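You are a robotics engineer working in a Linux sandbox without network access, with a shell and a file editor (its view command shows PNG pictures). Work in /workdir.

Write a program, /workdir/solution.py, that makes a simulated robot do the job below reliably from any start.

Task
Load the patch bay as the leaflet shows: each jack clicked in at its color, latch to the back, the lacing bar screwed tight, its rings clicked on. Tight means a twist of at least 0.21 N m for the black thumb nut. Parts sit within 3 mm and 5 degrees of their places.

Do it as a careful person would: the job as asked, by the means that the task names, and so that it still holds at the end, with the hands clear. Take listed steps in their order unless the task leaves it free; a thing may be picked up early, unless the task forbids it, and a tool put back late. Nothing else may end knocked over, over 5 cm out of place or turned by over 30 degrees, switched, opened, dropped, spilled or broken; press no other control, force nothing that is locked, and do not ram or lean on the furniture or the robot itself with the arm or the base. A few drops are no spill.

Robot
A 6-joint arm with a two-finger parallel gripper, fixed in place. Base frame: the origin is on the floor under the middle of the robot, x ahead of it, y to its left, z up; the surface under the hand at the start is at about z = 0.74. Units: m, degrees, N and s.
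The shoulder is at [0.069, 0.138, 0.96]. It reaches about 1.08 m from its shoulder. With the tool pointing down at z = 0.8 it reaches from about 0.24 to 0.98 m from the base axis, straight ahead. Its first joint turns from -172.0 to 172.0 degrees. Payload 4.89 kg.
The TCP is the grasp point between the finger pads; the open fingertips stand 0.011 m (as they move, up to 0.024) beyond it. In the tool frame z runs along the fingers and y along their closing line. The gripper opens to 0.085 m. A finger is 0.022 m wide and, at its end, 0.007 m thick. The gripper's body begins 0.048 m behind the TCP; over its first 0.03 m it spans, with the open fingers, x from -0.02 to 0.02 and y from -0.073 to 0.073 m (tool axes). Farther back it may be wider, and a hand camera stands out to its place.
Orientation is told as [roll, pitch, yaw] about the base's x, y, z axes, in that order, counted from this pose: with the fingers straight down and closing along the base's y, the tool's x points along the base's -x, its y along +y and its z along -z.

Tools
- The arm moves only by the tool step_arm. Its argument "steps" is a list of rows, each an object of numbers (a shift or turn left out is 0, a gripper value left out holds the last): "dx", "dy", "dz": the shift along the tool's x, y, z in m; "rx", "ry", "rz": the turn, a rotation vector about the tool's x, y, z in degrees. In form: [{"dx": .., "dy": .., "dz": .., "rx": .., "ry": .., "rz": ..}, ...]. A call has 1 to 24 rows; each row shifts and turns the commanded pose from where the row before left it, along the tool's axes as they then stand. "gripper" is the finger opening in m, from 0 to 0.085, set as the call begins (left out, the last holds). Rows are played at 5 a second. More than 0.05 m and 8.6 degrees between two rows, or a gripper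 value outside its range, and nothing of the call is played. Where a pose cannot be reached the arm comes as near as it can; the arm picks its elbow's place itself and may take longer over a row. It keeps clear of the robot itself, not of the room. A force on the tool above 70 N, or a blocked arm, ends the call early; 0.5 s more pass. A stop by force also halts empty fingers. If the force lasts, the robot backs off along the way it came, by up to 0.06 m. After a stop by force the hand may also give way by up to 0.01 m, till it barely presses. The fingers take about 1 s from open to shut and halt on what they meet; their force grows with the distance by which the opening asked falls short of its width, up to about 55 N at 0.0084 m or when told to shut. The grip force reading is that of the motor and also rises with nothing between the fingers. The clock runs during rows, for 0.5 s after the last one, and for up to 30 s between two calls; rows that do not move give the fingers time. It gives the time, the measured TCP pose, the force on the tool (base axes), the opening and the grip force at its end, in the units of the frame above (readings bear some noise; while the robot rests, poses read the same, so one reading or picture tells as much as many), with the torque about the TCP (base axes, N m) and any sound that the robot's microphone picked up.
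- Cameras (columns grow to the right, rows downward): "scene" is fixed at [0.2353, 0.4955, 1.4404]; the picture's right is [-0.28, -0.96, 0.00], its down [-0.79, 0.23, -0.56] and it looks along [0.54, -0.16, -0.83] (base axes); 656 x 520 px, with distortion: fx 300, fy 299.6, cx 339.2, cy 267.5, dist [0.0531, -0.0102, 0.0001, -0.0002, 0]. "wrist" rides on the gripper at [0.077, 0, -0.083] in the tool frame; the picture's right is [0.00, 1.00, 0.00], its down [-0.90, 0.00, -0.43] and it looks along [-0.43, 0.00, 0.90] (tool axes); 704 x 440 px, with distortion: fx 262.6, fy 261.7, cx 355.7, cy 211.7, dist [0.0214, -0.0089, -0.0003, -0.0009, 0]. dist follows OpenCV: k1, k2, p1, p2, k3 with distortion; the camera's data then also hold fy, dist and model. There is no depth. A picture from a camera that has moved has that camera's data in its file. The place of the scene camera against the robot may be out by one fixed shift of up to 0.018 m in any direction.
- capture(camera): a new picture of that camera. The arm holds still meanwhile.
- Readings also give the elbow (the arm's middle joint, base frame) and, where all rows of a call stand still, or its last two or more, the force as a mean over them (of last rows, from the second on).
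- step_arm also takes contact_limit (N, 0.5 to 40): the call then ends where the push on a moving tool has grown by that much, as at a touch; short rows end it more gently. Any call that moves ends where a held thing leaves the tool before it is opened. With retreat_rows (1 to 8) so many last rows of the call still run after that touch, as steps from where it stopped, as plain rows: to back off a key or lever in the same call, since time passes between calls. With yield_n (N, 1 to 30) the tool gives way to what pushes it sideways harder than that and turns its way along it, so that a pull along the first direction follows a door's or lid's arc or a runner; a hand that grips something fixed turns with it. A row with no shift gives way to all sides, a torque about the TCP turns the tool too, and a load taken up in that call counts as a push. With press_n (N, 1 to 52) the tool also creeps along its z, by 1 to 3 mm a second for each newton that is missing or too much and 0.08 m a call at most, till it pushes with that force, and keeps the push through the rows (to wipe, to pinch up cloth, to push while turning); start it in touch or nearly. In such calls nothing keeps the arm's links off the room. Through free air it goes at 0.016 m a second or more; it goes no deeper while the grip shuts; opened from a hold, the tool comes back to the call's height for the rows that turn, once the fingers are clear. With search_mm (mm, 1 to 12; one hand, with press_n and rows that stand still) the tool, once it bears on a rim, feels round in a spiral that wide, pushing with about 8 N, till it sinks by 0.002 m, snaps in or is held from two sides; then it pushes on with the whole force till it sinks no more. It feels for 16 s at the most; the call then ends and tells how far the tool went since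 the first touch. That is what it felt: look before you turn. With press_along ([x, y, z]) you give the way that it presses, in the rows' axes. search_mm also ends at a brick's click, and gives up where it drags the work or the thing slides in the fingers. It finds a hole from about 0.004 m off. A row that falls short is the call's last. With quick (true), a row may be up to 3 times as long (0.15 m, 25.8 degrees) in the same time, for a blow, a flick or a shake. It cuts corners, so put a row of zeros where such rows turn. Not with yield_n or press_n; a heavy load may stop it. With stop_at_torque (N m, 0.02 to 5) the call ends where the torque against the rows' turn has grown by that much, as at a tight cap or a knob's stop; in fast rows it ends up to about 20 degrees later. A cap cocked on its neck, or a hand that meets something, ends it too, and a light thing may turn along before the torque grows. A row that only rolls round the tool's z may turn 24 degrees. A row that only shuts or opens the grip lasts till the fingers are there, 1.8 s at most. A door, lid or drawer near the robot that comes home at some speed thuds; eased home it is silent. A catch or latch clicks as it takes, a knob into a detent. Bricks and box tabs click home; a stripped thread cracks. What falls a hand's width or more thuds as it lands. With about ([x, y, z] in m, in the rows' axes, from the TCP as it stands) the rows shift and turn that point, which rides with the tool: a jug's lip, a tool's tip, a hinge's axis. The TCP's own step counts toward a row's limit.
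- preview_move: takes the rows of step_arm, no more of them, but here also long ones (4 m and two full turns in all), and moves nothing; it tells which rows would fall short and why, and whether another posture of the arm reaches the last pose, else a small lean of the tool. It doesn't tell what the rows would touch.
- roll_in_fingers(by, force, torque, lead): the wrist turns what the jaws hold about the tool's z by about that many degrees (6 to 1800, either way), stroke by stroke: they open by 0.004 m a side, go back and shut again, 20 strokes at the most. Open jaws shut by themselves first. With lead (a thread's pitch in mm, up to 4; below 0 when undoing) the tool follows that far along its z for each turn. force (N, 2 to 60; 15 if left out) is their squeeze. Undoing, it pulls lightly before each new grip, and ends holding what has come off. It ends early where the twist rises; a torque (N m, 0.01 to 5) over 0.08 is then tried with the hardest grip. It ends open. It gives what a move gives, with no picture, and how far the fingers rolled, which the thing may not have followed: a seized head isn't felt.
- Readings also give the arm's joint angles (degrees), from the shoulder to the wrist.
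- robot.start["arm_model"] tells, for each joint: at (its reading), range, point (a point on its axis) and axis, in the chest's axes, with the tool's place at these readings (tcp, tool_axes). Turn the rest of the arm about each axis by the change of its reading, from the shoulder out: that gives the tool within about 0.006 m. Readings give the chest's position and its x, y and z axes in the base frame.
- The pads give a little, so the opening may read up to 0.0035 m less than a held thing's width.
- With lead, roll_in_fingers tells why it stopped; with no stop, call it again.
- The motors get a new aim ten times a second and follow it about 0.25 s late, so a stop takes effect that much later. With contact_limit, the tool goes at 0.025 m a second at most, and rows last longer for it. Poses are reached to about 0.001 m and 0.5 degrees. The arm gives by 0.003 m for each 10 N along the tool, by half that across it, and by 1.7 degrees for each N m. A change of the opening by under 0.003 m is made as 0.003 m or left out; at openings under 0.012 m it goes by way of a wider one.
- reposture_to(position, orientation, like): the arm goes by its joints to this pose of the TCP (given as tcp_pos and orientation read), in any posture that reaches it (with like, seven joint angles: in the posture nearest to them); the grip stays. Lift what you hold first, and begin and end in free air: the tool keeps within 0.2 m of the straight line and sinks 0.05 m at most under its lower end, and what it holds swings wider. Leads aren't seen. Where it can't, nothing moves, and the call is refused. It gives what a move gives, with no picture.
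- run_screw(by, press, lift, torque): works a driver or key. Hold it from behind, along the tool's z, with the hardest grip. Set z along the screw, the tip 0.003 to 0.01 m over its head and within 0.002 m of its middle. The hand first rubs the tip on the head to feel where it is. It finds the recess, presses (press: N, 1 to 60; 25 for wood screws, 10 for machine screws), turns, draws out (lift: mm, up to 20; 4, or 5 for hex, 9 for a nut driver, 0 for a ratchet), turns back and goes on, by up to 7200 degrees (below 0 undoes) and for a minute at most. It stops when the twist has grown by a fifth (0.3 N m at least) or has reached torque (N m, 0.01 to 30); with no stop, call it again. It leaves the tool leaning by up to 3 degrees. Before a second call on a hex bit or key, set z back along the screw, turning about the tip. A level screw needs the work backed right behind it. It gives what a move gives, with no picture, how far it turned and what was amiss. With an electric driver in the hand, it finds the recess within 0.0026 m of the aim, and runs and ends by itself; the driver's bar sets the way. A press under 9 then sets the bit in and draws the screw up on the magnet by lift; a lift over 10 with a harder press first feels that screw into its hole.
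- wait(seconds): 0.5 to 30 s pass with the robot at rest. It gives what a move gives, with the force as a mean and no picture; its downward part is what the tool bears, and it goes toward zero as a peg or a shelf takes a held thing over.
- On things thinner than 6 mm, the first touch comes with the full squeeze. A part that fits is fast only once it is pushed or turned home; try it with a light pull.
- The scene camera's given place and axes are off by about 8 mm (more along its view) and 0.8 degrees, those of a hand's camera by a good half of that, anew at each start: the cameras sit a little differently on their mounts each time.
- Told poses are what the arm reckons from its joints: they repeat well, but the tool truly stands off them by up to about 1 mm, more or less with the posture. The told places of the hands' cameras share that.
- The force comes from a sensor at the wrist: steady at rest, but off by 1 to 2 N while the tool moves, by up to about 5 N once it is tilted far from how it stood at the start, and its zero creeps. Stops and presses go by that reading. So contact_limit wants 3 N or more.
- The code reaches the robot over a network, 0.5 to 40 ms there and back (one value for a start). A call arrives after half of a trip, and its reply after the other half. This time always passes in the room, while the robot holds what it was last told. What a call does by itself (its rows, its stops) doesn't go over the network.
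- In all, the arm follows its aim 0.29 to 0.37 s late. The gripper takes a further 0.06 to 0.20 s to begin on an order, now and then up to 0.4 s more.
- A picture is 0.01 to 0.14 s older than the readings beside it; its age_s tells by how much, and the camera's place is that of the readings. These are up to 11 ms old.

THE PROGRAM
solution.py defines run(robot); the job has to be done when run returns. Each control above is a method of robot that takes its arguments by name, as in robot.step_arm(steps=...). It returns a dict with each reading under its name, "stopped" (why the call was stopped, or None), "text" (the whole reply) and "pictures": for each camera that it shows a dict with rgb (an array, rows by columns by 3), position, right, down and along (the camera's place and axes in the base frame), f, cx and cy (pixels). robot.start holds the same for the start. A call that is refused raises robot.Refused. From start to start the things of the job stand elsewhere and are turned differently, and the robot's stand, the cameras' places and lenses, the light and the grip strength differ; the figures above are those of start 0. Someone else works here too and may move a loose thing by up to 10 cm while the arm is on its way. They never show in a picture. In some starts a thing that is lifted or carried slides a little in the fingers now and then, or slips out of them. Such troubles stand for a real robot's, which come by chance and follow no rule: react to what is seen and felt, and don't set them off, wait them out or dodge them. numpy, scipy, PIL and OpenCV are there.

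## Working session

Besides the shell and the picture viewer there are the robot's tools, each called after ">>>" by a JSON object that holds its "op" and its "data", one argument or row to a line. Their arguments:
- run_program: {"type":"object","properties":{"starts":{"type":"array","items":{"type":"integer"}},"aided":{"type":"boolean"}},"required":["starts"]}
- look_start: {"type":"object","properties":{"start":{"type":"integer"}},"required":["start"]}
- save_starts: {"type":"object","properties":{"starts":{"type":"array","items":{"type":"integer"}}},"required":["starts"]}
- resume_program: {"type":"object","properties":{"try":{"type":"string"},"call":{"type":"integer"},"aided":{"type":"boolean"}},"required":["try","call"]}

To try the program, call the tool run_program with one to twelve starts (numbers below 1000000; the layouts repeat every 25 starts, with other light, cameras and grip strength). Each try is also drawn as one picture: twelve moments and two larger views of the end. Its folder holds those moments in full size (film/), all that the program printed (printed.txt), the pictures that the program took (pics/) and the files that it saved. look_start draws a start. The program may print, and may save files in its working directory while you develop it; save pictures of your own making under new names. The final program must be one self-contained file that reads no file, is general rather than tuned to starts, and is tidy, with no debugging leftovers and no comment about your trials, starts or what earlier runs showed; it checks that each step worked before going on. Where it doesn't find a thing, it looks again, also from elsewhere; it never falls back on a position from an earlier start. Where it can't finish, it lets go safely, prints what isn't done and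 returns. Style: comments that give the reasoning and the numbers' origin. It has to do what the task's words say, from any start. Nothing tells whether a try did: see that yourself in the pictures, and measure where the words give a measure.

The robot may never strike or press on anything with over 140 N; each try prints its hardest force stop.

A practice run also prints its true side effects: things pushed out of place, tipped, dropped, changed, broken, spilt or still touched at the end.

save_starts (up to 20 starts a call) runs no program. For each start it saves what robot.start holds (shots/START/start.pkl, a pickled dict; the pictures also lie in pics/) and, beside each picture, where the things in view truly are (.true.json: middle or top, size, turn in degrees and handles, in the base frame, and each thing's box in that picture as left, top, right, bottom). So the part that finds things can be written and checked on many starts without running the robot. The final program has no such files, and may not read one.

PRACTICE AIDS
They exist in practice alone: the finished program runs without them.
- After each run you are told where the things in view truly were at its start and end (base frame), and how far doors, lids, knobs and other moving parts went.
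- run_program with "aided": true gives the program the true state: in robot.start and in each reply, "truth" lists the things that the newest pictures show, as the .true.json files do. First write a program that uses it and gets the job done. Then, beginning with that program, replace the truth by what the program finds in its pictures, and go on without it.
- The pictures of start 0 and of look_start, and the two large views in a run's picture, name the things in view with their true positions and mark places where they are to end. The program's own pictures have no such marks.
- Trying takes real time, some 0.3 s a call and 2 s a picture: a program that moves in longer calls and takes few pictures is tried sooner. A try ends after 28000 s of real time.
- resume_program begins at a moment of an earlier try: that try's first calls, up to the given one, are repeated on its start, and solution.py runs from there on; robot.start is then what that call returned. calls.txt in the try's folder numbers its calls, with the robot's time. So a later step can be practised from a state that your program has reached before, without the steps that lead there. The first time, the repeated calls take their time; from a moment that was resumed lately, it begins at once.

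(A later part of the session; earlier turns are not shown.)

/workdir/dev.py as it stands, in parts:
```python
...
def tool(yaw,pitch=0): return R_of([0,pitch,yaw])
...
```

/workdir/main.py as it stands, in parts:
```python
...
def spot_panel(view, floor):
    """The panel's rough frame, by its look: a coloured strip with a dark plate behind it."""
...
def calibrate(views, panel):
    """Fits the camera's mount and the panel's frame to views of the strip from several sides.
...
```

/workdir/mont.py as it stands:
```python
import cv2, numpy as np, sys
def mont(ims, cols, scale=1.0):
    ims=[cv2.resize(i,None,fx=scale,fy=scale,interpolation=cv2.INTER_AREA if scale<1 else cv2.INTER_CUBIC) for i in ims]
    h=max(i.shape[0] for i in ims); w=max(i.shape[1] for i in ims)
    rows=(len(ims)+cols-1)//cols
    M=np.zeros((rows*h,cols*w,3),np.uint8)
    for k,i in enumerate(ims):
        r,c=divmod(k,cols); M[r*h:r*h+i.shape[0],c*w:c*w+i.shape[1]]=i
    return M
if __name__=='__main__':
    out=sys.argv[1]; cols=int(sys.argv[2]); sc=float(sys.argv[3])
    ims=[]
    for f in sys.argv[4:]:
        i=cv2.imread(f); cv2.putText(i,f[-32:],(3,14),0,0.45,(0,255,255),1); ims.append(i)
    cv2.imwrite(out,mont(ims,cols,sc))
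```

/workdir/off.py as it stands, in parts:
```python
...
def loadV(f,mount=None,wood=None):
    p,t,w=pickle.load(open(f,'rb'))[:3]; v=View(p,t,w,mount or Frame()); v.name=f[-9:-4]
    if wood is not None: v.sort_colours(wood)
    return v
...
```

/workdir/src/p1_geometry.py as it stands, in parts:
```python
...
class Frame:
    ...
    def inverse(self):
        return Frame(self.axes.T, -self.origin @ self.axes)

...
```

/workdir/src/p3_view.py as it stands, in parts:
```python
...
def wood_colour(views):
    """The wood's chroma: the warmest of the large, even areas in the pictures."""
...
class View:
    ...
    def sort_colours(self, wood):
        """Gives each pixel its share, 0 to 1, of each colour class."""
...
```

```bash
cd /workdir; grep -h bearings runs/02[3-7]*/log.txt | cut -c1-110 | paste <(grep -l bearings runs/02[3-7]*/log.txt | cut -c6-16) - ; grep -h touch runs/023_start6/log.txt | head -3; ls runs/027_start31 | grep ^V | tr '\n' ' '
```

```text
023_start1/	[42] bearings [645.  292.  740.8] -44.94 [ 3.2 -0.3  3.4] bbybcrgbycrg {'cream': 1, 'spacer': 1}
023_start10	[38] bearings [762.4 349.8 740.3] -90.08 [ 2.4  2.7 -0.9] bbybcrgbycrg {}
023_start11	[40] bearings [711.5 350.  740.6] -90.05 [ 2.6 -2.8  4.2] bbybcrgbycrg {}
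023_start12	[44] bearings [255.9 680.  740.1] -45.03 [-3.8  0.9 -6.6] bbybcrgbycrg {}
023_start3/	[42] bearings [612.2 300.3 741.2] -89.96 [-0.1  2.6 -3.8] bbybcrgbycrg {}
023_start4/	[42] bearings [661.3 249.5 740.1] -90.08 [ 3.  -4.   0.8] bbybcrgbycrg {}
023_start5/	[42] bearings [326.5 610.4 740.3] -45.01 [ 2.4  1.  -3.6] bbybcrgbycrg {'blue': 1}
023_start6/	[42] bearings [255.2 680.6 741.1] -44.97 [ 0.2  0.4 -0.5] bbybcrgbycrg {}
024_start1/	[42] bearings [645.  292.  740.8] -44.94 [ 3.2 -0.3  3.4] bbybcrgbycrg {'cream': 1, 'spacer': 1}
025_start13	[42] bearings [326.4 608.9 740.2] -44.98 [ 6.1 -6.8 -0.4] bbybcrgbycrg {}
025_start14	[42] bearings [326.1 609.2 741.1] -44.91 [ 1.8 -0.5  4.6] bbybcrgbycrg {}
025_start15	[40] bearings [762.6 350.1 740.4] -90.05 [-0.1 -0.9 -0.2] bbybcrgbycrg {'cream': 1, 'spacer': -1}
025_start16	[42] bearings [612.5 350.3 740. ] -90.04 [1.2 0.2 4.4] bbybcrgbycrg {}
025_start17	[42] bearings [612.5 350.1 740.6] -90.06 [0.3 1.2 0.5] bbybcrgbycrg {}
025_start18	[44] bearings [574.3 291.7 740.4] -44.87 [-0.1  0.2  5.3] bbybcrgbycrg {'cream': 1, 'spacer': 1}
025_start19	[44] bearings [611.9 300.7 740.7] -89.99 [  1.3  -2.4 -10.3] bbybcrgbycrg {}
026_start0/	[42] bearings [611.6 400.5 739.5] -89.93 [-2.1  5.8 -2.4] bbybcrgbycrg {'nut': 1}
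026_start10	[40] bearings [762.3 349.8 740.3] -90.06 [ 2.4  2.4 -0.9] bbybcrgbycrg {}
026_start15	[40] bearings [762.6 350.  740.6] -90.03 [-0.1 -0.7 -0.3] bbybcrgbycrg {}
026_start17	[42] bearings [612.5 350.1 740.5] -90.06 [0.3 1.  0.7] bbybcrgbycrg {}
026_start2/	[42] bearings [221.9 644.5 740.1] -45.09 [ 0.9 -0.7  0.3] bbybcrgbycrg {}
026_start7/	[42] bearings [292.1 644.5 739.6] -45.18 [ 0.1  2.4 -2. ] bbybcrgbycrg {'cream': 1, 'spacer': -1, 'ring': 1}
026_start9/	[42] bearings [255.9 608.8 740.4] -45.07 [4.3 4.3 1.1] bbybcrgbycrg {}
027_start26	[42] bearings [645.2 291.6 740.6] -45.0 [ 2.1  1.2 -3.2] bbybcrgbycrg {'cream': 1, 'spacer': 1}
027_start28	[44] bearings [612.  299.5 740.7] -89.96 [-4.2 -0.9 -5.3] bbybcrgbycrg {'nut': 1}
027_start29	[46] bearings [661.9 250.1 741. ] -89.99 [1.3 4.9 7.5] bbybcrgbycrg {'cream': -1, 'spacer': 1, 'nut': 1}
027_start30	[42] bearings [325.8 609.7 740.8] -44.95 [ 2.  -3.4 -0.2] bbybcrgbycrg {}
027_start31	[42] bearings [248.2 687.1 740. ] -44.94 [-0.3 -3.6 14.5] bbybcrgbycrg {'nut': 1}
027_start36	[42] bearings [712.7 349.6 740.6] -89.98 [-3.9 -4.3 -3.9] bbybcrgbycrg {}
027_start37	[42] bearings [256.2 680.5 740.7] -45.1 [ 4.9 -1.8 -3.1] bbybcrgbycrg {}
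[100] touch 1.5 [-132.    34.9   66.6]
[137] touch 9.0 [-108.9   34.8   74.1]
[152] touch 8.9 [-60.   34.6  74. ]
V0002.pkl V0004.pkl V0006.pkl V0008.pkl V0010.pkl V0012.pkl V0014.pkl V0016.pkl V0018.pkl V0020.pkl V0022.pkl V0024.pkl V0026.pkl V0028.pkl V0030.pkl V0032.pkl V0034.pkl V0036.pkl V0038.pkl V0040.pkl V0042.pkl 
```

```bash
cd /workdir; cat > t22.py <<'E'
from off import *
for run in sorted(glob.glob('runs/02[5-7]*')):
  try:
    fs=[f for f in sorted(glob.glob(run+'/V*.pkl')) if int(f[-8:-4])<=int(sorted(glob.glob(run+'/K00*'))[0].split('_')[-1][:-4])]
    V=[loadV(f) for f in fs]
    n=next(i for i,v in enumerate(V) if v.tool.origin[2]<1080); assert n>=11
  except Exception as e: print(run,'skip'); continue
  views=V[n-10:n]; close=V[n:]; wood=wood_colour(views); close[0].sort_colours(wood); V[n-11].sort_colours(wood)
  panel=spot_panel(V[n-11],740); out=[]
  for _ in range(2):
    s=spot_panel(close[0],panel.origin[2]); mount,panel=calibrate(close,s or panel); out.append((s and (panel.inverse()@s.origin).round(1).tolist(),panel.origin.round(1).tolist(),round(panel.yaw,2),mount.origin.round(1).tolist()))
  print(run[5:],*out)
E
python3 t22.py
```

```text
025_start13 ([9.3, 7.6, -0.2], [326.4, 608.9, 740.2], -44.98, [6.1, -6.8, -0.4]) ([0.5, -0.4, 0.0], [326.4, 608.9, 740.2], -44.98, [6.1, -6.8, -0.4])
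025_start14 ([5.9, -1.7, -1.1], [326.1, 609.2, 741.1], -44.91, [1.8, -0.5, 4.6]) ([1.5, -0.1, 0.0], [326.1, 609.2, 741.1], -44.91, [1.8, -0.5, 4.6])
025_start15 ([2.0, -0.9, -0.4], [762.6, 350.1, 740.4], -90.05, [-0.1, -0.9, -0.2]) ([0.0, -0.6, -0.0], [762.6, 350.1, 740.4], -90.05, [-0.1, -0.9, -0.2])
025_start16 ([3.1, -2.9, -0.0], [612.5, 350.3, 740.0], -90.04, [1.2, 0.2, 4.4]) ([0.1, 0.0, -0.0], [612.5, 350.3, 740.0], -90.04, [1.2, 0.2, 4.4])
025_start17 ([0.9, -1.1, -0.6], [612.5, 350.1, 740.6], -90.06, [0.3, 1.2, 0.5]) ([0.8, -0.2, 0.0], [612.5, 350.1, 740.6], -90.06, [0.3, 1.2, 0.5])
025_start18 ([-0.1, -1.4, -0.4], [574.3, 291.7, 740.4], -44.87, [-0.1, 0.2, 5.3]) ([0.2, -0.1, -0.0], [574.3, 291.7, 740.4], -44.87, [-0.1, 0.2, 5.3])
025_start19 ([7.0, 4.6, -0.7], [611.9, 300.7, 740.7], -89.99, [1.3, -2.4, -10.3]) ([0.3, 0.0, -0.0], [611.9, 300.7, 740.7], -89.99, [1.3, -2.4, -10.3])
026_start0 ([4.4, -7.1, 0.5], [611.6, 400.5, 739.5], -89.93, [-2.1, 5.8, -2.4]) ([0.6, -0.8, 0.0], [611.6, 400.5, 739.5], -89.93, [-2.1, 5.8, -2.4])
026_start10 ([3.7, -5.1, -0.3], [762.3, 349.8, 740.3], -90.06, [2.4, 2.4, -0.9]) ([0.0, 0.2, 0.0], [762.3, 349.8, 740.3], -90.06, [2.4, 2.4, -0.9])
026_start15 ([1.8, -1.0, -0.6], [762.6, 350.0, 740.6], -90.03, [-0.1, -0.7, -0.3]) ([0.4, -0.2, -0.0], [762.6, 350.0, 740.6], -90.03, [-0.1, -0.7, -0.3])
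026_start17 ([0.7, -1.3, -0.5], [612.5, 350.1, 740.5], -90.06, [0.3, 1.0, 0.7]) ([0.3, -0.3, -0.0], [612.5, 350.1, 740.5], -90.06, [0.3, 1.0, 0.7])
026_start2 ([2.5, 0.1, -0.1], [221.9, 644.5, 740.1], -45.09, [0.9, -0.7, 0.3]) ([0.3, -0.1, 0.0], [221.9, 644.5, 740.1], -45.09, [0.9, -0.7, 0.3])
026_start7 ([-0.1, -1.5, 0.4], [292.1, 644.5, 739.6], -45.18, [0.1, 2.4, -2.0]) ([0.4, -0.0, -0.0], [292.1, 644.5, 739.6], -45.18, [0.1, 2.4, -2.0])
026_start9 ([3.5, -3.9, -0.4], [255.9, 608.8, 740.4], -45.07, [4.3, 4.3, 1.1]) ([0.3, -0.2, -0.0], [255.9, 608.8, 740.4], -45.07, [4.3, 4.3, 1.1])
027_start26 ([5.9, -1.1, -0.6], [645.2, 291.6, 740.6], -45.0, [2.1, 1.2, -3.2]) ([0.5, -0.2, 0.0], [645.2, 291.6, 740.6], -45.0, [2.1, 1.2, -3.2])
027_start28 ([1.0, 2.0, -0.7], [612.0, 299.5, 740.7], -89.96, [-4.2, -0.9, -5.3]) ([0.7, -0.4, 0.0], [612.0, 299.5, 740.7], -89.96, [-4.2, -0.9, -5.3])
027_start29 ([2.3, -6.9, -1.0], [661.9, 250.1, 741.0], -89.99, [1.3, 4.9, 7.5]) ([-0.2, -0.3, 0.0], [661.9, 250.1, 741.0], -89.99, [1.3, 4.9, 7.5])
027_start30 ([4.2, 2.6, -0.8], [325.8, 609.7, 740.8], -44.95, [2.0, -3.4, -0.2]) ([0.5, 0.2, -0.0], [325.8, 609.7, 740.8], -44.95, [2.0, -3.4, -0.2])
027_start31 ([-2.8, -6.8, 0.0], [248.2, 687.1, 740.0], -44.94, [-0.3, -3.6, 14.5]) ([-0.0, -0.5, 0.0], [255.1, 680.3, 740.0], -44.94, [-0.3, -3.5, 14.5])
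027_start36 ([-1.1, 5.6, -0.6], [712.7, 349.6, 740.6], -89.98, [-3.9, -4.3, -3.9]) ([-0.0, -0.5, 0.0], [712.7, 349.6, 740.6], -89.98, [-3.9, -4.3, -3.9])
027_start37 ([6.5, 2.7, -0.7], [256.2, 680.5, 740.7], -45.1, [4.9, -1.8, -3.1]) ([0.6, -0.7, -0.0], [256.2, 680.5, 740.7], -45.1, [4.9, -1.8, -3.1])
```

```bash
cd /workdir; sed -n '/forced drop spacer/,/step 13/p' runs/027_start26/log.txt | grep -v '^   #' | cut -c1-150;  sed -n '/locate/,$p' runs/027_start26/log.txt | cut -c1-420 | head -14
```

```text
[525] forced drop spacer [-187.   45.  182.]
[527] !! spacer 1 of 2: forced drop; trying again
[535] pick spacer fit [528.9 620.3 784.  120.    0. ] 27 width 14.5 [ 0.2 -0.  -0.2]
[538] touch 22.7 [-167.9   50.2   97.9]
[541] slide 22.2 [-167.3   49.3   97.4]
[544] slide 22.3 [-168.2   50.2   97.5]
[547] slide 22.3 [-167.5   50.2   97.5]
[547] !! spacer 1 of 2: the part does not go down over the stud; trying again
[552] put [517.9 305.7 783.9 113.7  -0.6] -0.4
[559] pick spacer fit [518.8 305.3 784.  180.    0. ] 27 width 14.9 [ 0.1 -0.   0.4]
[563] touch -0.1 [-168.    50.3   75.7]
[565] == step 13 spacer t 1250.0 real 1163
[603] locate [543. 457. 782.] [0.75, 0.74] [-191.    37.    38.2] [0.75 0.53 0.4 ]
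[603] sought spacer 0
   #604 step_arm 1 {'gripper': 0.056} t=1329.8 [0.6085, 0.459, 0.8414] [-0.1, 4.9, 44.9] F=[-0.6, -0.5, -0.4] w=0.0568  
   #605 step_arm 22 {} t=1335.1 [0.5211, 0.4663, 0.8321] [0.0, 14.9, 140.0] F=[-0.7, 0.1, -0.4] w=0.0568  
   #606 step_arm 10 {'contact_limit': 8} t=1337.8 [0.5303, 0.459, 0.7898] [-0.2, 14.9, 139.9] F=[-0.1, 0.8, 1.6] w=0.0568  
   #607 step_arm 1 {'gripper': 0.0} t=1339.2 [0.5304, 0.4594, 0.7897] [-0.5, 15.0, 139.7] F=[3.5, 6.4, 0.7] w=0.0561  
[607] pick spacer shift [529.8 458.3 788.7 139.9  15. ] 56 width 56.1 [-0.2  0.   1.1]
   #608 step_arm 22 {} t=1340.5 [0.5304, 0.4594, 0.7899] [-0.2, 15.0, 139.7] F=[3.3, 5.1, -4.0] w=0.0554 stopped in row 3: the force on the tool passed its limit at 79 N (the readings are from after the stop); the commanded pose is now the measured one 
[608] !! spacer 2 of 2: the move ended early (stopped in row 3: the force on the tool passed its limit at 79 N (the readings are from after the stop); the commanded pose is now the measured one); trying again
   #609 step_arm 1 {'gripper': 0.0} t=1341.3 [0.5303, 0.4595, 0.7898] [-0.4, 15.0, 139.5] F=[4.5, 6.1, -3.9] w=0.0554  
   #610 step_arm 8 {} t=1342.4 [0.5304, 0.4597, 0.7902] [0.0, 14.9, 139.6] F=[6.7, 6.8, -6.9] w=0.0551 stopped in row 3: the force on the tool passed its limit at 95 N (the readings are from after the stop); the commanded pose is now the measured one 
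[610] !! spacer 2 of 2: the move ended early (stopped in row 3: the force on the tool passed its limit at 95 N (the readings are from after the stop); the commanded pose is now the measured one); trying again
   #611 step_arm 1 {'gripper': 0.0} t=1343.3 [0.5303, 0.4596, 0.7901] [-0.3, 14.9, 139.4] F=[9.3, 8.5, -6.4] w=0.0554  
   #612 step_arm 8 {} t=1344.3 [0.5302, 0.4596, 0.7903] [-0.1, 14.9, 139.4] F=[6.7, 6.1, -7.2] w=0.0551 stopped in row 3: the force on the tool passed its limit at 79 N (the readings are from after the stop); the commanded pose is now the measured one 
```

```bash
cd /workdir; ls; cat cfg.json; wc -l src/*.py; cat build.sh; cat solution.py; ls runs | tail -30
```

```text
__pycache__
ba.py
base0.py
build.sh
cal0.npy
cal0.py
cfg.json
crop.py
dev.py
devrun.py
diffs.py
e.py
geo.py
he0.npy
kin0.py
main.py
main_old.py
meas.py
mont.py
off.py
pics
runs
shots
show.py
solution.py
src
start0
stats.py
sub.py
t1.py
t10.py
t11.py
t12.py
t13.py
t14.py
t15.py
t16.py
t17.py
t18.py
t19.py
t2.py
t20.py
t21.py
t22.py
t3.py
t4.py
t5.py
t6.py
t7.py
t8.py
t9.py
v
{"per": {"26": {"drop": {"14": [0, 3, 5, 0]}}, "28": {"drop": {"14": [5, 10, 15, 3]}}, "29": {"drop": {"14": [0, 18, 10, -4]}}, "30": {"drop": {"14": [-10, 26, 25, 6]}}, "31": {"drop": {"14": [0, 38, 20, -8]}}, "36": {"drop": {"14": [10, 70, 25, 5]}}, "37": {"drop": {"14": [0, -15, 10, 4]}}}, "random": [12, 13, 15, 16, 17, 18, 19], "quiet": 1}  253 src/p1_geometry.py
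  188 src/p2_arm.py
  153 src/p3_view.py
  294 src/p4_find.py
  363 src/p5_bench.py
  496 src/p6_job.py
 1747 total
#!/bin/bash
cd /workdir && cat src/p[0-9]*.py > main.py
import sys; sys.path.insert(0,'/workdir')
from devrun import run
023_start11
023_start12
023_start2
023_start3
023_start4
023_start5
023_start6
023_start9
024_start1
025_start13
025_start14
025_start15
025_start16
025_start17
025_start18
025_start19
026_start0
026_start10
026_start15
026_start17
026_start2
026_start7
026_start9
027_start26
027_start28
027_start29
027_start30
027_start31
027_start36
027_start37
```

```bash
cd /workdir; cat src/p1*.py src/p2*.py
```

```text
"""Loads the patch bay: twelve jacks, two spacers, the lacing bar, two thumb nuts, three rings.

Outline
  1. Find the panel with the wrist camera, and calibrate that camera on the panel's colour strip.
  2. Survey the table. Parts are told apart by colour and posed by fitting their outlines.
  3. Work through the leaflet's steps in their order. A part that lies on its side is taken with
     the hand tilted, stood up on a free spot and taken again from above. It is then lowered till
     it touches, felt into place, and checked by sound, depth and a picture.

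Lengths are in mm, angles in degrees and forces in N. Sizes of parts, panel and hand were measured
in rectified wrist pictures and by touching with the fingertips; no place is assumed.
"""
import itertools
import math
from dataclasses import dataclass
from functools import lru_cache

import cv2
import numpy as np
from scipy.optimize import least_squares
from scipy.spatial.transform import Rotation


# ------------------------------------------------------------------------------------ geometry

X, Y, UP = np.eye(3)


class Trouble(Exception):
    """A step did not work out; whoever catches this looks again and retries."""


class Missing(Exception):
    """A step cannot be done at all."""


def turn(axis, angle):
    return cv2.Rodrigues(np.radians(angle) * np.asarray(axis, float))[0]


def heading(angle):
    return np.array([math.cos(math.radians(angle)), math.sin(math.radians(angle)), 0.0])


def bearing(vector):
    return math.degrees(math.atan2(vector[1], vector[0]))


def wrap(angle):
    return (angle + 180) % 360 - 180


def ramp(value, zero, one):
    return np.clip((value - zero) / (one - zero), 0, 1)


def level_distance(a, b):
    return math.hypot(a[0] - b[0], a[1] - b[1])


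class Frame:
    """A rigid placement. frame @ frame chains two; frame @ points maps points out of the frame."""

    def __init__(self, axes=np.eye(3), origin=(0, 0, 0)):
        self.axes, self.origin = np.array(axes, float), np.array(origin, float)

    def __matmul__(self, other):
        if isinstance(other, Frame):
            return Frame(self.axes @ other.axes, self @ other.origin)
        return np.asarray(other, float) @ self.axes.T + self.origin

    def inverse(self):
        return Frame(self.axes.T, -self.origin @ self.axes)

    def moved(self, shift):
        return Frame(self.axes, self.origin + shift)

    def turned(self, axis, angle, about):
        rotation = turn(axis, angle)
        return Frame(rotation @ self.axes, rotation @ (self.origin - about) + about)

    @property
    def yaw(self):
        return bearing(self.axes[:, 1]) - 90


# The hand always closes along a level line, so a pose is (x, y, z, yaw, pitch). The camera rides
# on the side opposite to the yaw's heading; a positive pitch lifts it, a negative one lowers it.

def tool_axes(yaw, pitch):
    return turn(UP, yaw) @ turn(Y, pitch) @ np.diag([-1.0, 1.0, -1.0])


def tool_frame(pose):
    return Frame(tool_axes(pose[3], pose[4]), pose[:3])


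def shifted(pose, shift):
    return pose + np.r_[shift, 0, 0]


def backed(pose, distance):
    """The pose drawn back along the fingers."""
    return shifted(pose, -distance * tool_frame(pose).axes[:, 2])


def between(poses, step, angle):
    """Poses along straight legs through the given ones, at most a step or an angle apart."""
    dense = []
    for a, b in zip(poses, poses[1:]):
        legs = max(np.linalg.norm((b - a)[:3]) / step, np.linalg.norm((b - a)[3:]) / angle)
        dense.extend(np.linspace(a, b, max(1, math.ceil(legs - 1e-6)) + 1)[1:])
    return dense


def box(xs, ys, zs):
    """Corners of a box; a single number stands for that much to either side."""
    spans = [(-s, s) if np.isscalar(s) else s for s in (xs, ys, zs)]
    return np.array(list(itertools.product(*spans)), float)


def distances(solid, points):
    """How far points lie from a box that is given as (frame, corners); below 0 inside it."""
    frame, corners = solid
    local = frame.inverse() @ points
    beyond = np.maximum(corners[0] - local, local - corners[-1])
    return np.linalg.norm(np.maximum(beyond, 0), axis=-1) + np.minimum(beyond.max(-1), 0)


def drum(radius, zs):
    return np.array([radius * heading(a) + z * UP for a in range(0, 360, 18) for z in zs])


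def tube(points, radius):
    """Convex lengths of a round wire that is bent through points of the x-z plane."""
    ball = radius * np.array([turn(Y, a) @ heading(b) for a in range(0, 180, 45)
                              for b in range(0, 360, 45)])
    ends = [ball + (x, 0, z) for x, z in points]
    return [np.vstack(pair) for pair in zip(ends, ends[1:])]


# --------------------------------------------------------------------------------------- parts

@dataclass(eq=False)
class Shape:
    """A part as it stands when fitted: origin under its foot, z up, y to the panel's back."""
    pieces: list      # convex solids that make up its outline
    rests: list       # how it can lie on the table, as turns from upright; the usual ways first
    usual: int        # how many of those are usual, the others come from falls
    period: int       # turn about z after which it looks the same; 0 for round parts
    waist: float      # height along z at which it is taken when it lies
    tip: float        # height of the fingertips when it is held upright
    brass: tuple = ()     # which of the pieces are of brass

    def __post_init__(self):
        self.points = np.vstack(self.pieces)
        self.low, self.high = self.points.min(0), self.points.max(0)
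        self.middle = (self.low + self.high) / 2
        self.corners = box(*zip(self.low, self.high))
        self.lattice = np.array(list(itertools.product(     # its box as points, to test for room
            *(np.linspace(a, b, 2 + int((b - a) / 10)) for a, b in zip(self.low, self.high)))))


UPRIGHT, INVERTED = np.eye(3), turn(X, 180)
ON_SIDE = [turn(Y, 90), turn(Y, -90)]
ON_BACK = turn(X, 90)
ON_LATCH = turn(X, -83)     # rib and latch tip bear, which leaves the jack 7 degrees off level

NOSE = [box(7.3, 8, (0, 8.5)), box(3.7, (8, 10.7), (1, 9)),
        np.vstack([box(3.7, (9.7, 10.7), (8, 8)), box(3.7, (11.7, 12.9), (18.5, 18.5))])]
TEETH = [box(xs, (y - 1.5, y + 1.5), (24, 32.5))
         for xs in ((-8.4, -5), (5, 8.4)) for y in np.arange(-2, 3) * 4.1]
BARREL = [drum(6, (25.5, 28)), drum(4.5, (28, 36.5)), drum(3.8, (36.4, 36.5))]
LOOP = [(-13, 18), (-13, 34), (-11, 39), (-6, 41.2), (6, 41.2), (11, 39), (13, 34), (13, 18)]

# With a jack seated, fingertips 10 mm over its foot would bear on the panel; 13 mm leaves room.
JACK = Shape(NOSE + [box(8.4, 9.8, (8.5, 24))] + TEETH,
             ON_SIDE + [UPRIGHT, ON_BACK, ON_LATCH, INVERTED], 3, 360, waist=14, tip=13)
COUPLER = Shape(NOSE + [box(8.4, 9.8, (8.5, 25.5))] + BARREL,
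                ON_SIDE + [UPRIGHT, ON_BACK, ON_LATCH], 3, 360, waist=14, tip=13, brass=(4, 5))
RING = Shape([box(17, (-12, -7.8), (0, 10)), box(17, (7.8, 12), (0, 10)), box(17, 11.8, (10, 17.5))]
             + tube(LOOP, 2.8), [ON_BACK, UPRIGHT, ON_SIDE[0]], 2, 180, waist=9.5, tip=10)
SPACER = Shape([drum(7.5, (0, 42))], [UPRIGHT, ON_BACK], 1, 0, waist=21, tip=20)
NUT = Shape([drum(13, (7, 18)), drum(6.5, (0, 7))], [UPRIGHT, INVERTED, ON_BACK], 1, 0,
            waist=8, tip=5, brass=(1,))
BAR = Shape([box(178, 7.5, (0, 11))], [UPRIGHT], 1, 180, waist=0, tip=2)

# name: shape, colour class, how many there are
KINDS = {
    "blue": (JACK, "blue", 4), "yellow": (JACK, "yellow", 2), "cream": (COUPLER, "pale", 2),
    "red": (JACK, "red", 2), "green": (JACK, "green", 2), "spacer": (SPACER, "pale", 2),
    "bar": (BAR, "pale", 1), "nut": (NUT, "dark", 2), "ring": (RING, "orange", 3),
}
JACK_ORDER = ("blue", "yellow", "cream", "red", "green")    # the leaflet's steps 2 to 6


@dataclass(eq=False)
class Part:
    name: str
    frame: Frame
    coarseness: float = math.inf    # of the view that it was found in
    placed: bool = False            # the hand has put it there, so its heading is known
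    astray: bool = False            # it has fallen on or against the panel, and may lie anyhow

    @property
    def shape(self):
        return KINDS[self.name][0]

    @property
    def middle(self):
        return self.frame @ self.shape.middle

    @property
    def points(self):
        return self.frame @ self.shape.points

    @property
    def solid(self):
        return self.frame, self.shape.corners

    @property
    def uprightness(self):
        """1 standing, 0 lying, -1 upside down."""
        return round(self.frame.axes[2, 2])


def resting(shape, axes, place, floor):
    """The frame of a part with these axes whose middle is over a place and which bears on floor."""
    origin = np.r_[place[:2] - (axes @ shape.middle)[:2], floor - (shape.points @ axes[2]).min()]
    return Frame(axes, origin)


# The panel's frame: origin on the table under the middle of the colour strip, x from port 1 to
# port 12, y to the back.
PITCH = 24
CELLS = (np.arange(12) - 5.5) * PITCH
STRIP_TOP, STRIP_DEPTH = 11.9, 22
PORT_Y, PORT_RIM, JACK_SEAT = 33, 39, 31
PLATE_TOP = 32
STUDS, STUD_Y, STUD_TIP = (-168, 168), 50.1, 96
BAR_SEAT = PLATE_TOP + SPACER.high[2]
BAR_TOP = BAR_SEAT + BAR.high[2]
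PIPS = (-100, 0, 100)
RING_SEAT = BAR_TOP - 9
BOARD = box(219, (-12, 88), (0, 12))
PLATE = box(201, (13, 61), (12, 38))
STRIP = box(6 * PITCH, STRIP_DEPTH / 2, (STRIP_TOP, STRIP_TOP))
CELL = box(PITCH / 2, STRIP_DEPTH / 2, (STRIP_TOP, STRIP_TOP))
STUD_BOXES = [box((x - 3, x + 3), (STUD_Y - 3, STUD_Y + 3), (PLATE_TOP, STUD_TIP)) for x in STUDS]

# The leaflet is an A3 sheet on a folded stand. Its frame lies in the middle of the lower edge.
LEAFLET_HALF = 210
LEAFLET = (Frame(turn(X, -31)), box(LEAFLET_HALF + 5, (-3, 120), (0, 310)))


# ----------------------------------------------------------------------------------------- arm

PAD_HALF = 11     # half the width of a finger
PIVOT = 35        # a held part's foot is about this far beyond the TCP


def fingertip(opening):
    """How far the fingertips stand beyond the TCP; the linkage swings them out as they shut."""
    return float(np.interp(opening, (0, 20, 40, 60, 85), (23.1, 23.5, 21.8, 18.2, 10)))


@lru_cache(maxsize=None)
def hand_model(opening):
    """The hand as balls (x, y, z, radius) in the tool frame; the fingers as bare points."""
    tip, gap = fingertip(opening), opening / 2
    balls = []
    for side in (-1, 1):
        # Distance from the tip and thickness there: a finger thickens behind its pad.
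        for back, thick in ((0, 7), (4, 7), (8, 11), (14, 12), (20, 13), (26, 14), (32, 16)):
            balls += [(x, side * (gap + y), tip - back, 0) for x in np.linspace(-11, 11, 5)
                      for y in ((0, thick / 2, thick) if back == 0 else (0, thick))]
        knuckle, elbow = np.array([gap + 14, tip - 46]), np.array([51 + opening / 8, -52])
        for y, z in np.linspace(knuckle, elbow, 4):
            balls += [(x, side * y, z, 14) for x in (-7, 7)]
        balls += [(0, side * 45, -75, 22), (-42, side * 10, -98, 22), (-42, side * 10, -118, 22),
                  (78, side * 4, -85, 17), (86, side * 4, -102, 19)]    # link, plug box, camera
    balls += [(0, 0, -84, 38), (0, 0, -115, 42), (55, 0, -115, 22), (0, 0, -150, 48),
              (0, 0, -195, 50)]
    return np.array([(x, y, z, r and r + 3) for x, y, z, r in balls])   # 3 mm for the rough fit


class Arm:
    """Moves the hand through poses, and knows what the joints can reach."""

    def __init__(self, robot):
        self.robot, self.reply = robot, robot.start
        self.opening = 1000 * self.reply["width"]
        self.aim = self.measured      # rows count from the commanded pose, which is never told
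        self.adopt()
        self.camera = self.aim.inverse() @ (1000 * np.array(self.reply["pictures"]["wrist"]["position"]))
        model = self.reply["arm_model"]
        at = 1000 * np.array(model["point"])[[0, 1, 3, 4, 5, 6]]
        across = np.array(model["axis"][1])
        tcp = 1000 * np.array(model["tcp"])
        wrist = np.r_[tcp[:2], at[4, 2]]      # the model is given with the tool pointing down

        def span(a, b):
            return np.linalg.norm(np.cross(b - a, across))

        self.shoulder = at[0] + 1000 * np.array(self.reply["chest position"])
        self.sideways = (wrist - at[0]) @ across
        self.upper, self.fore = span(at[1], at[2]), span(at[2], at[3])
        self.wrist_link, self.hand_length = span(at[3], wrist), wrist[2] - tcp[2]
        # The elbow stays 8 degrees short of straight, and 20 short of its folded stop.
        self.longest, self.shortest = (np.linalg.norm(self.upper * X + self.fore * heading(bend))
                                       for bend in (8, 143))
        self.roll_limit = model["range"][6][1] - 4

    @property
    def measured(self):
        axes = Rotation.from_euler("xyz", self.reply["orientation"], degrees=True).as_matrix()
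        return Frame(axes @ tool_axes(0, 0), 1000 * np.array(self.reply["tcp_pos"]))

    @property
    def width(self):
        return 1000 * self.reply["width"]

    def azimuth(self, place):
        return bearing(place[:3] - self.shoulder)

    def radius(self, place):
        return level_distance(place, self.shoulder)

    def unwound(self, pose):
        """The same pose, with its yaw in the turn that the last joint can take."""
        centre = self.azimuth(pose) - 10
        return np.r_[pose[:3], centre + wrap(pose[3] - centre), pose[4]]

    def around(self, radius, azimuth, height, yaw, pitch):
        return np.r_[(self.shoulder + radius * heading(azimuth))[:2], height, yaw, pitch]

    def swing(self, a, b):
        """Poses from one to another along an arc round the shoulder, which the arm can follow."""
        ends = [np.r_[self.radius(pose), self.azimuth(pose), pose[2:]] for pose in (a, b)]
        return [self.around(*p) for p in np.linspace(*ends, 2 + int(abs(ends[0][1] - ends[1][1]) / 20))]

    def wrist(self, tool):
        """From the shoulder: the wrist's middle, its first joint and the forearm's end."""
        middle = tool.origin - self.hand_length * tool.axes[:, 2] - self.shoulder
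        skew = math.asin(self.sideways / max(math.hypot(*middle[:2]), self.sideways))
        across = heading(bearing(middle) - math.degrees(skew) + 90)
        inward = np.cross(across, tool.axes[:, 2])
        joint = middle + self.wrist_link * inward / np.linalg.norm(inward)
        return middle, joint, joint - self.sideways * across

    def lean(self, pose):
        """By how much the hand has to lean outwards for the arm to reach a pose."""
        excess = np.linalg.norm(self.wrist(tool_frame(pose))[2]) - self.longest
        return max(0, math.degrees(excess / (self.hand_length + PIVOT)))

    def frame(self, pose):
        """The tool's frame for a pose. At full stretch a lean of 1 degree gains 25 mm of height."""
        tool = tool_frame(pose)
        return tool.turned(heading(self.azimuth(pose) - 90), min(self.lean(pose), 3),
                           tool @ (PIVOT * UP))

    def links(self, pose):
        """Balls round wrist and forearm at a pose (elbow up), or None if it is out of reach."""
        tool = self.frame(pose)
        middle, joint, end = self.wrist(tool)
        span, swing, inward = np.linalg.norm(end), bearing(end), (joint - middle) @ tool.axes
        roll = swing - pose[3] + wrap(-bearing(inward) - swing + pose[3])
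        if not self.shortest < span < self.longest + 1 or abs(roll) > self.roll_limit:
            return None
        rise = math.asin(end[2] / span) + math.acos(
            (span ** 2 + self.upper ** 2 - self.fore ** 2) / (2 * span * self.upper))
        elbow = self.upper * (math.cos(rise) * heading(swing) + math.sin(rise) * UP)
        centres = np.vstack([middle, joint, (joint + end) / 2, np.linspace(end, elbow, 6)[:4]])
        return np.c_[centres + self.shoulder, np.full(len(centres), 65)]

    def call(self, rows, **options):
        """Plays rows, and keeps the idea of the commanded pose in step with the readings."""
        self.reply = self.robot.step_arm(steps=rows, **options)
        now = self.measured
        shift = now.origin - self.aim.origin
        twist = Rotation.from_matrix(now.axes @ self.aim.axes.T).as_rotvec(degrees=True)
        # The arm sticks within about 0.7 mm and 0.4 degrees of its aim: only more than that
        # shows that the controller has moved the aim.
        stopped = self.reply["stopped"] or "press_n" in options
        shift *= 1 if np.linalg.norm(shift) > 1.5 else (0.5, 0.5, 1) if stopped else 0.25
        twist *= 1 if np.linalg.norm(twist) > 0.8 else 0.25
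        self.aim = Frame(turn(twist, 1) @ self.aim.axes, self.aim.origin + shift)
        return self.reply

    def move(self, *poses, step=44, angle=7.5, settle=1, **options):
        """Goes straight through the poses. Tells whether a touch ended the move."""
        dense = between([self.pose, *poses], step, angle)
        dense += dense[-1:] * settle
        while dense:
            batch, dense, rows = dense[:24], dense[24:], []
            for frame in map(self.frame, batch):
                row = self.aim.inverse() @ frame
                values = np.r_[row.origin / 1000,
                               Rotation.from_matrix(row.axes).as_rotvec(degrees=True)]
                rows.append(dict(zip(("dx", "dy", "dz", "rx", "ry", "rz"), values.tolist())))
                self.aim = frame
            self.pose = batch[-1]
            stopped = self.call(rows, **options)["stopped"]
            if stopped or np.linalg.norm(self.measured.origin - self.pose[:3]) > 8:
                self.adopt()
                if stopped and ("force on the tool changed" in stopped or "torque grew" in stopped):
                    return True
                raise Trouble(f"the move ended early ({stopped or 'it fell short'})")
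        return False

    def adopt(self):
        """Takes the place where the hand has ended up as the pose to go on from."""
        joints = self.reply["joint angles"]
        rough = joints[0] - joints[6]       # tells which full turn the yaw is in
        self.pose = np.r_[self.aim.origin, rough + wrap(self.aim.yaw - rough),
                          self.reply["orientation"][1]]

    def feel(self, pose, force):
        """Goes slowly to a pose, and stops at a touch of that force."""
        return self.move(pose, step=5 if force > 4 else 2.5, contact_limit=force)

    def press(self, force, rows=3, **options):
        """Presses along the fingers where the hand stands. Tells whether a click was heard."""
        self.call([{}] * rows, press_n=force, **options)
        self.adopt()
        return any(word in str(self.reply.get("heard")) for word in ("snap", "click"))

    def roll(self, angle, lead=0, **options):
        """Turns clockwise about the fingers, sinking by a thread's lead. Tells whether it jammed."""
        count = math.ceil(abs(angle) / 20)
        row = Frame(turn(UP, angle / count), lead * angle / count / 360 * UP)
        for _ in range(count):
            self.aim = self.aim @ row
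        self.call([{"rz": angle / count, "dz": row.origin[2] / 1000}] * count, **options)
        self.adopt()
        return "torque grew" in (self.reply["stopped"] or "")

    def grip(self, opening):
        self.call([{}], gripper=opening / 1000)
        self.opening = round(self.width)
        return self.width
```

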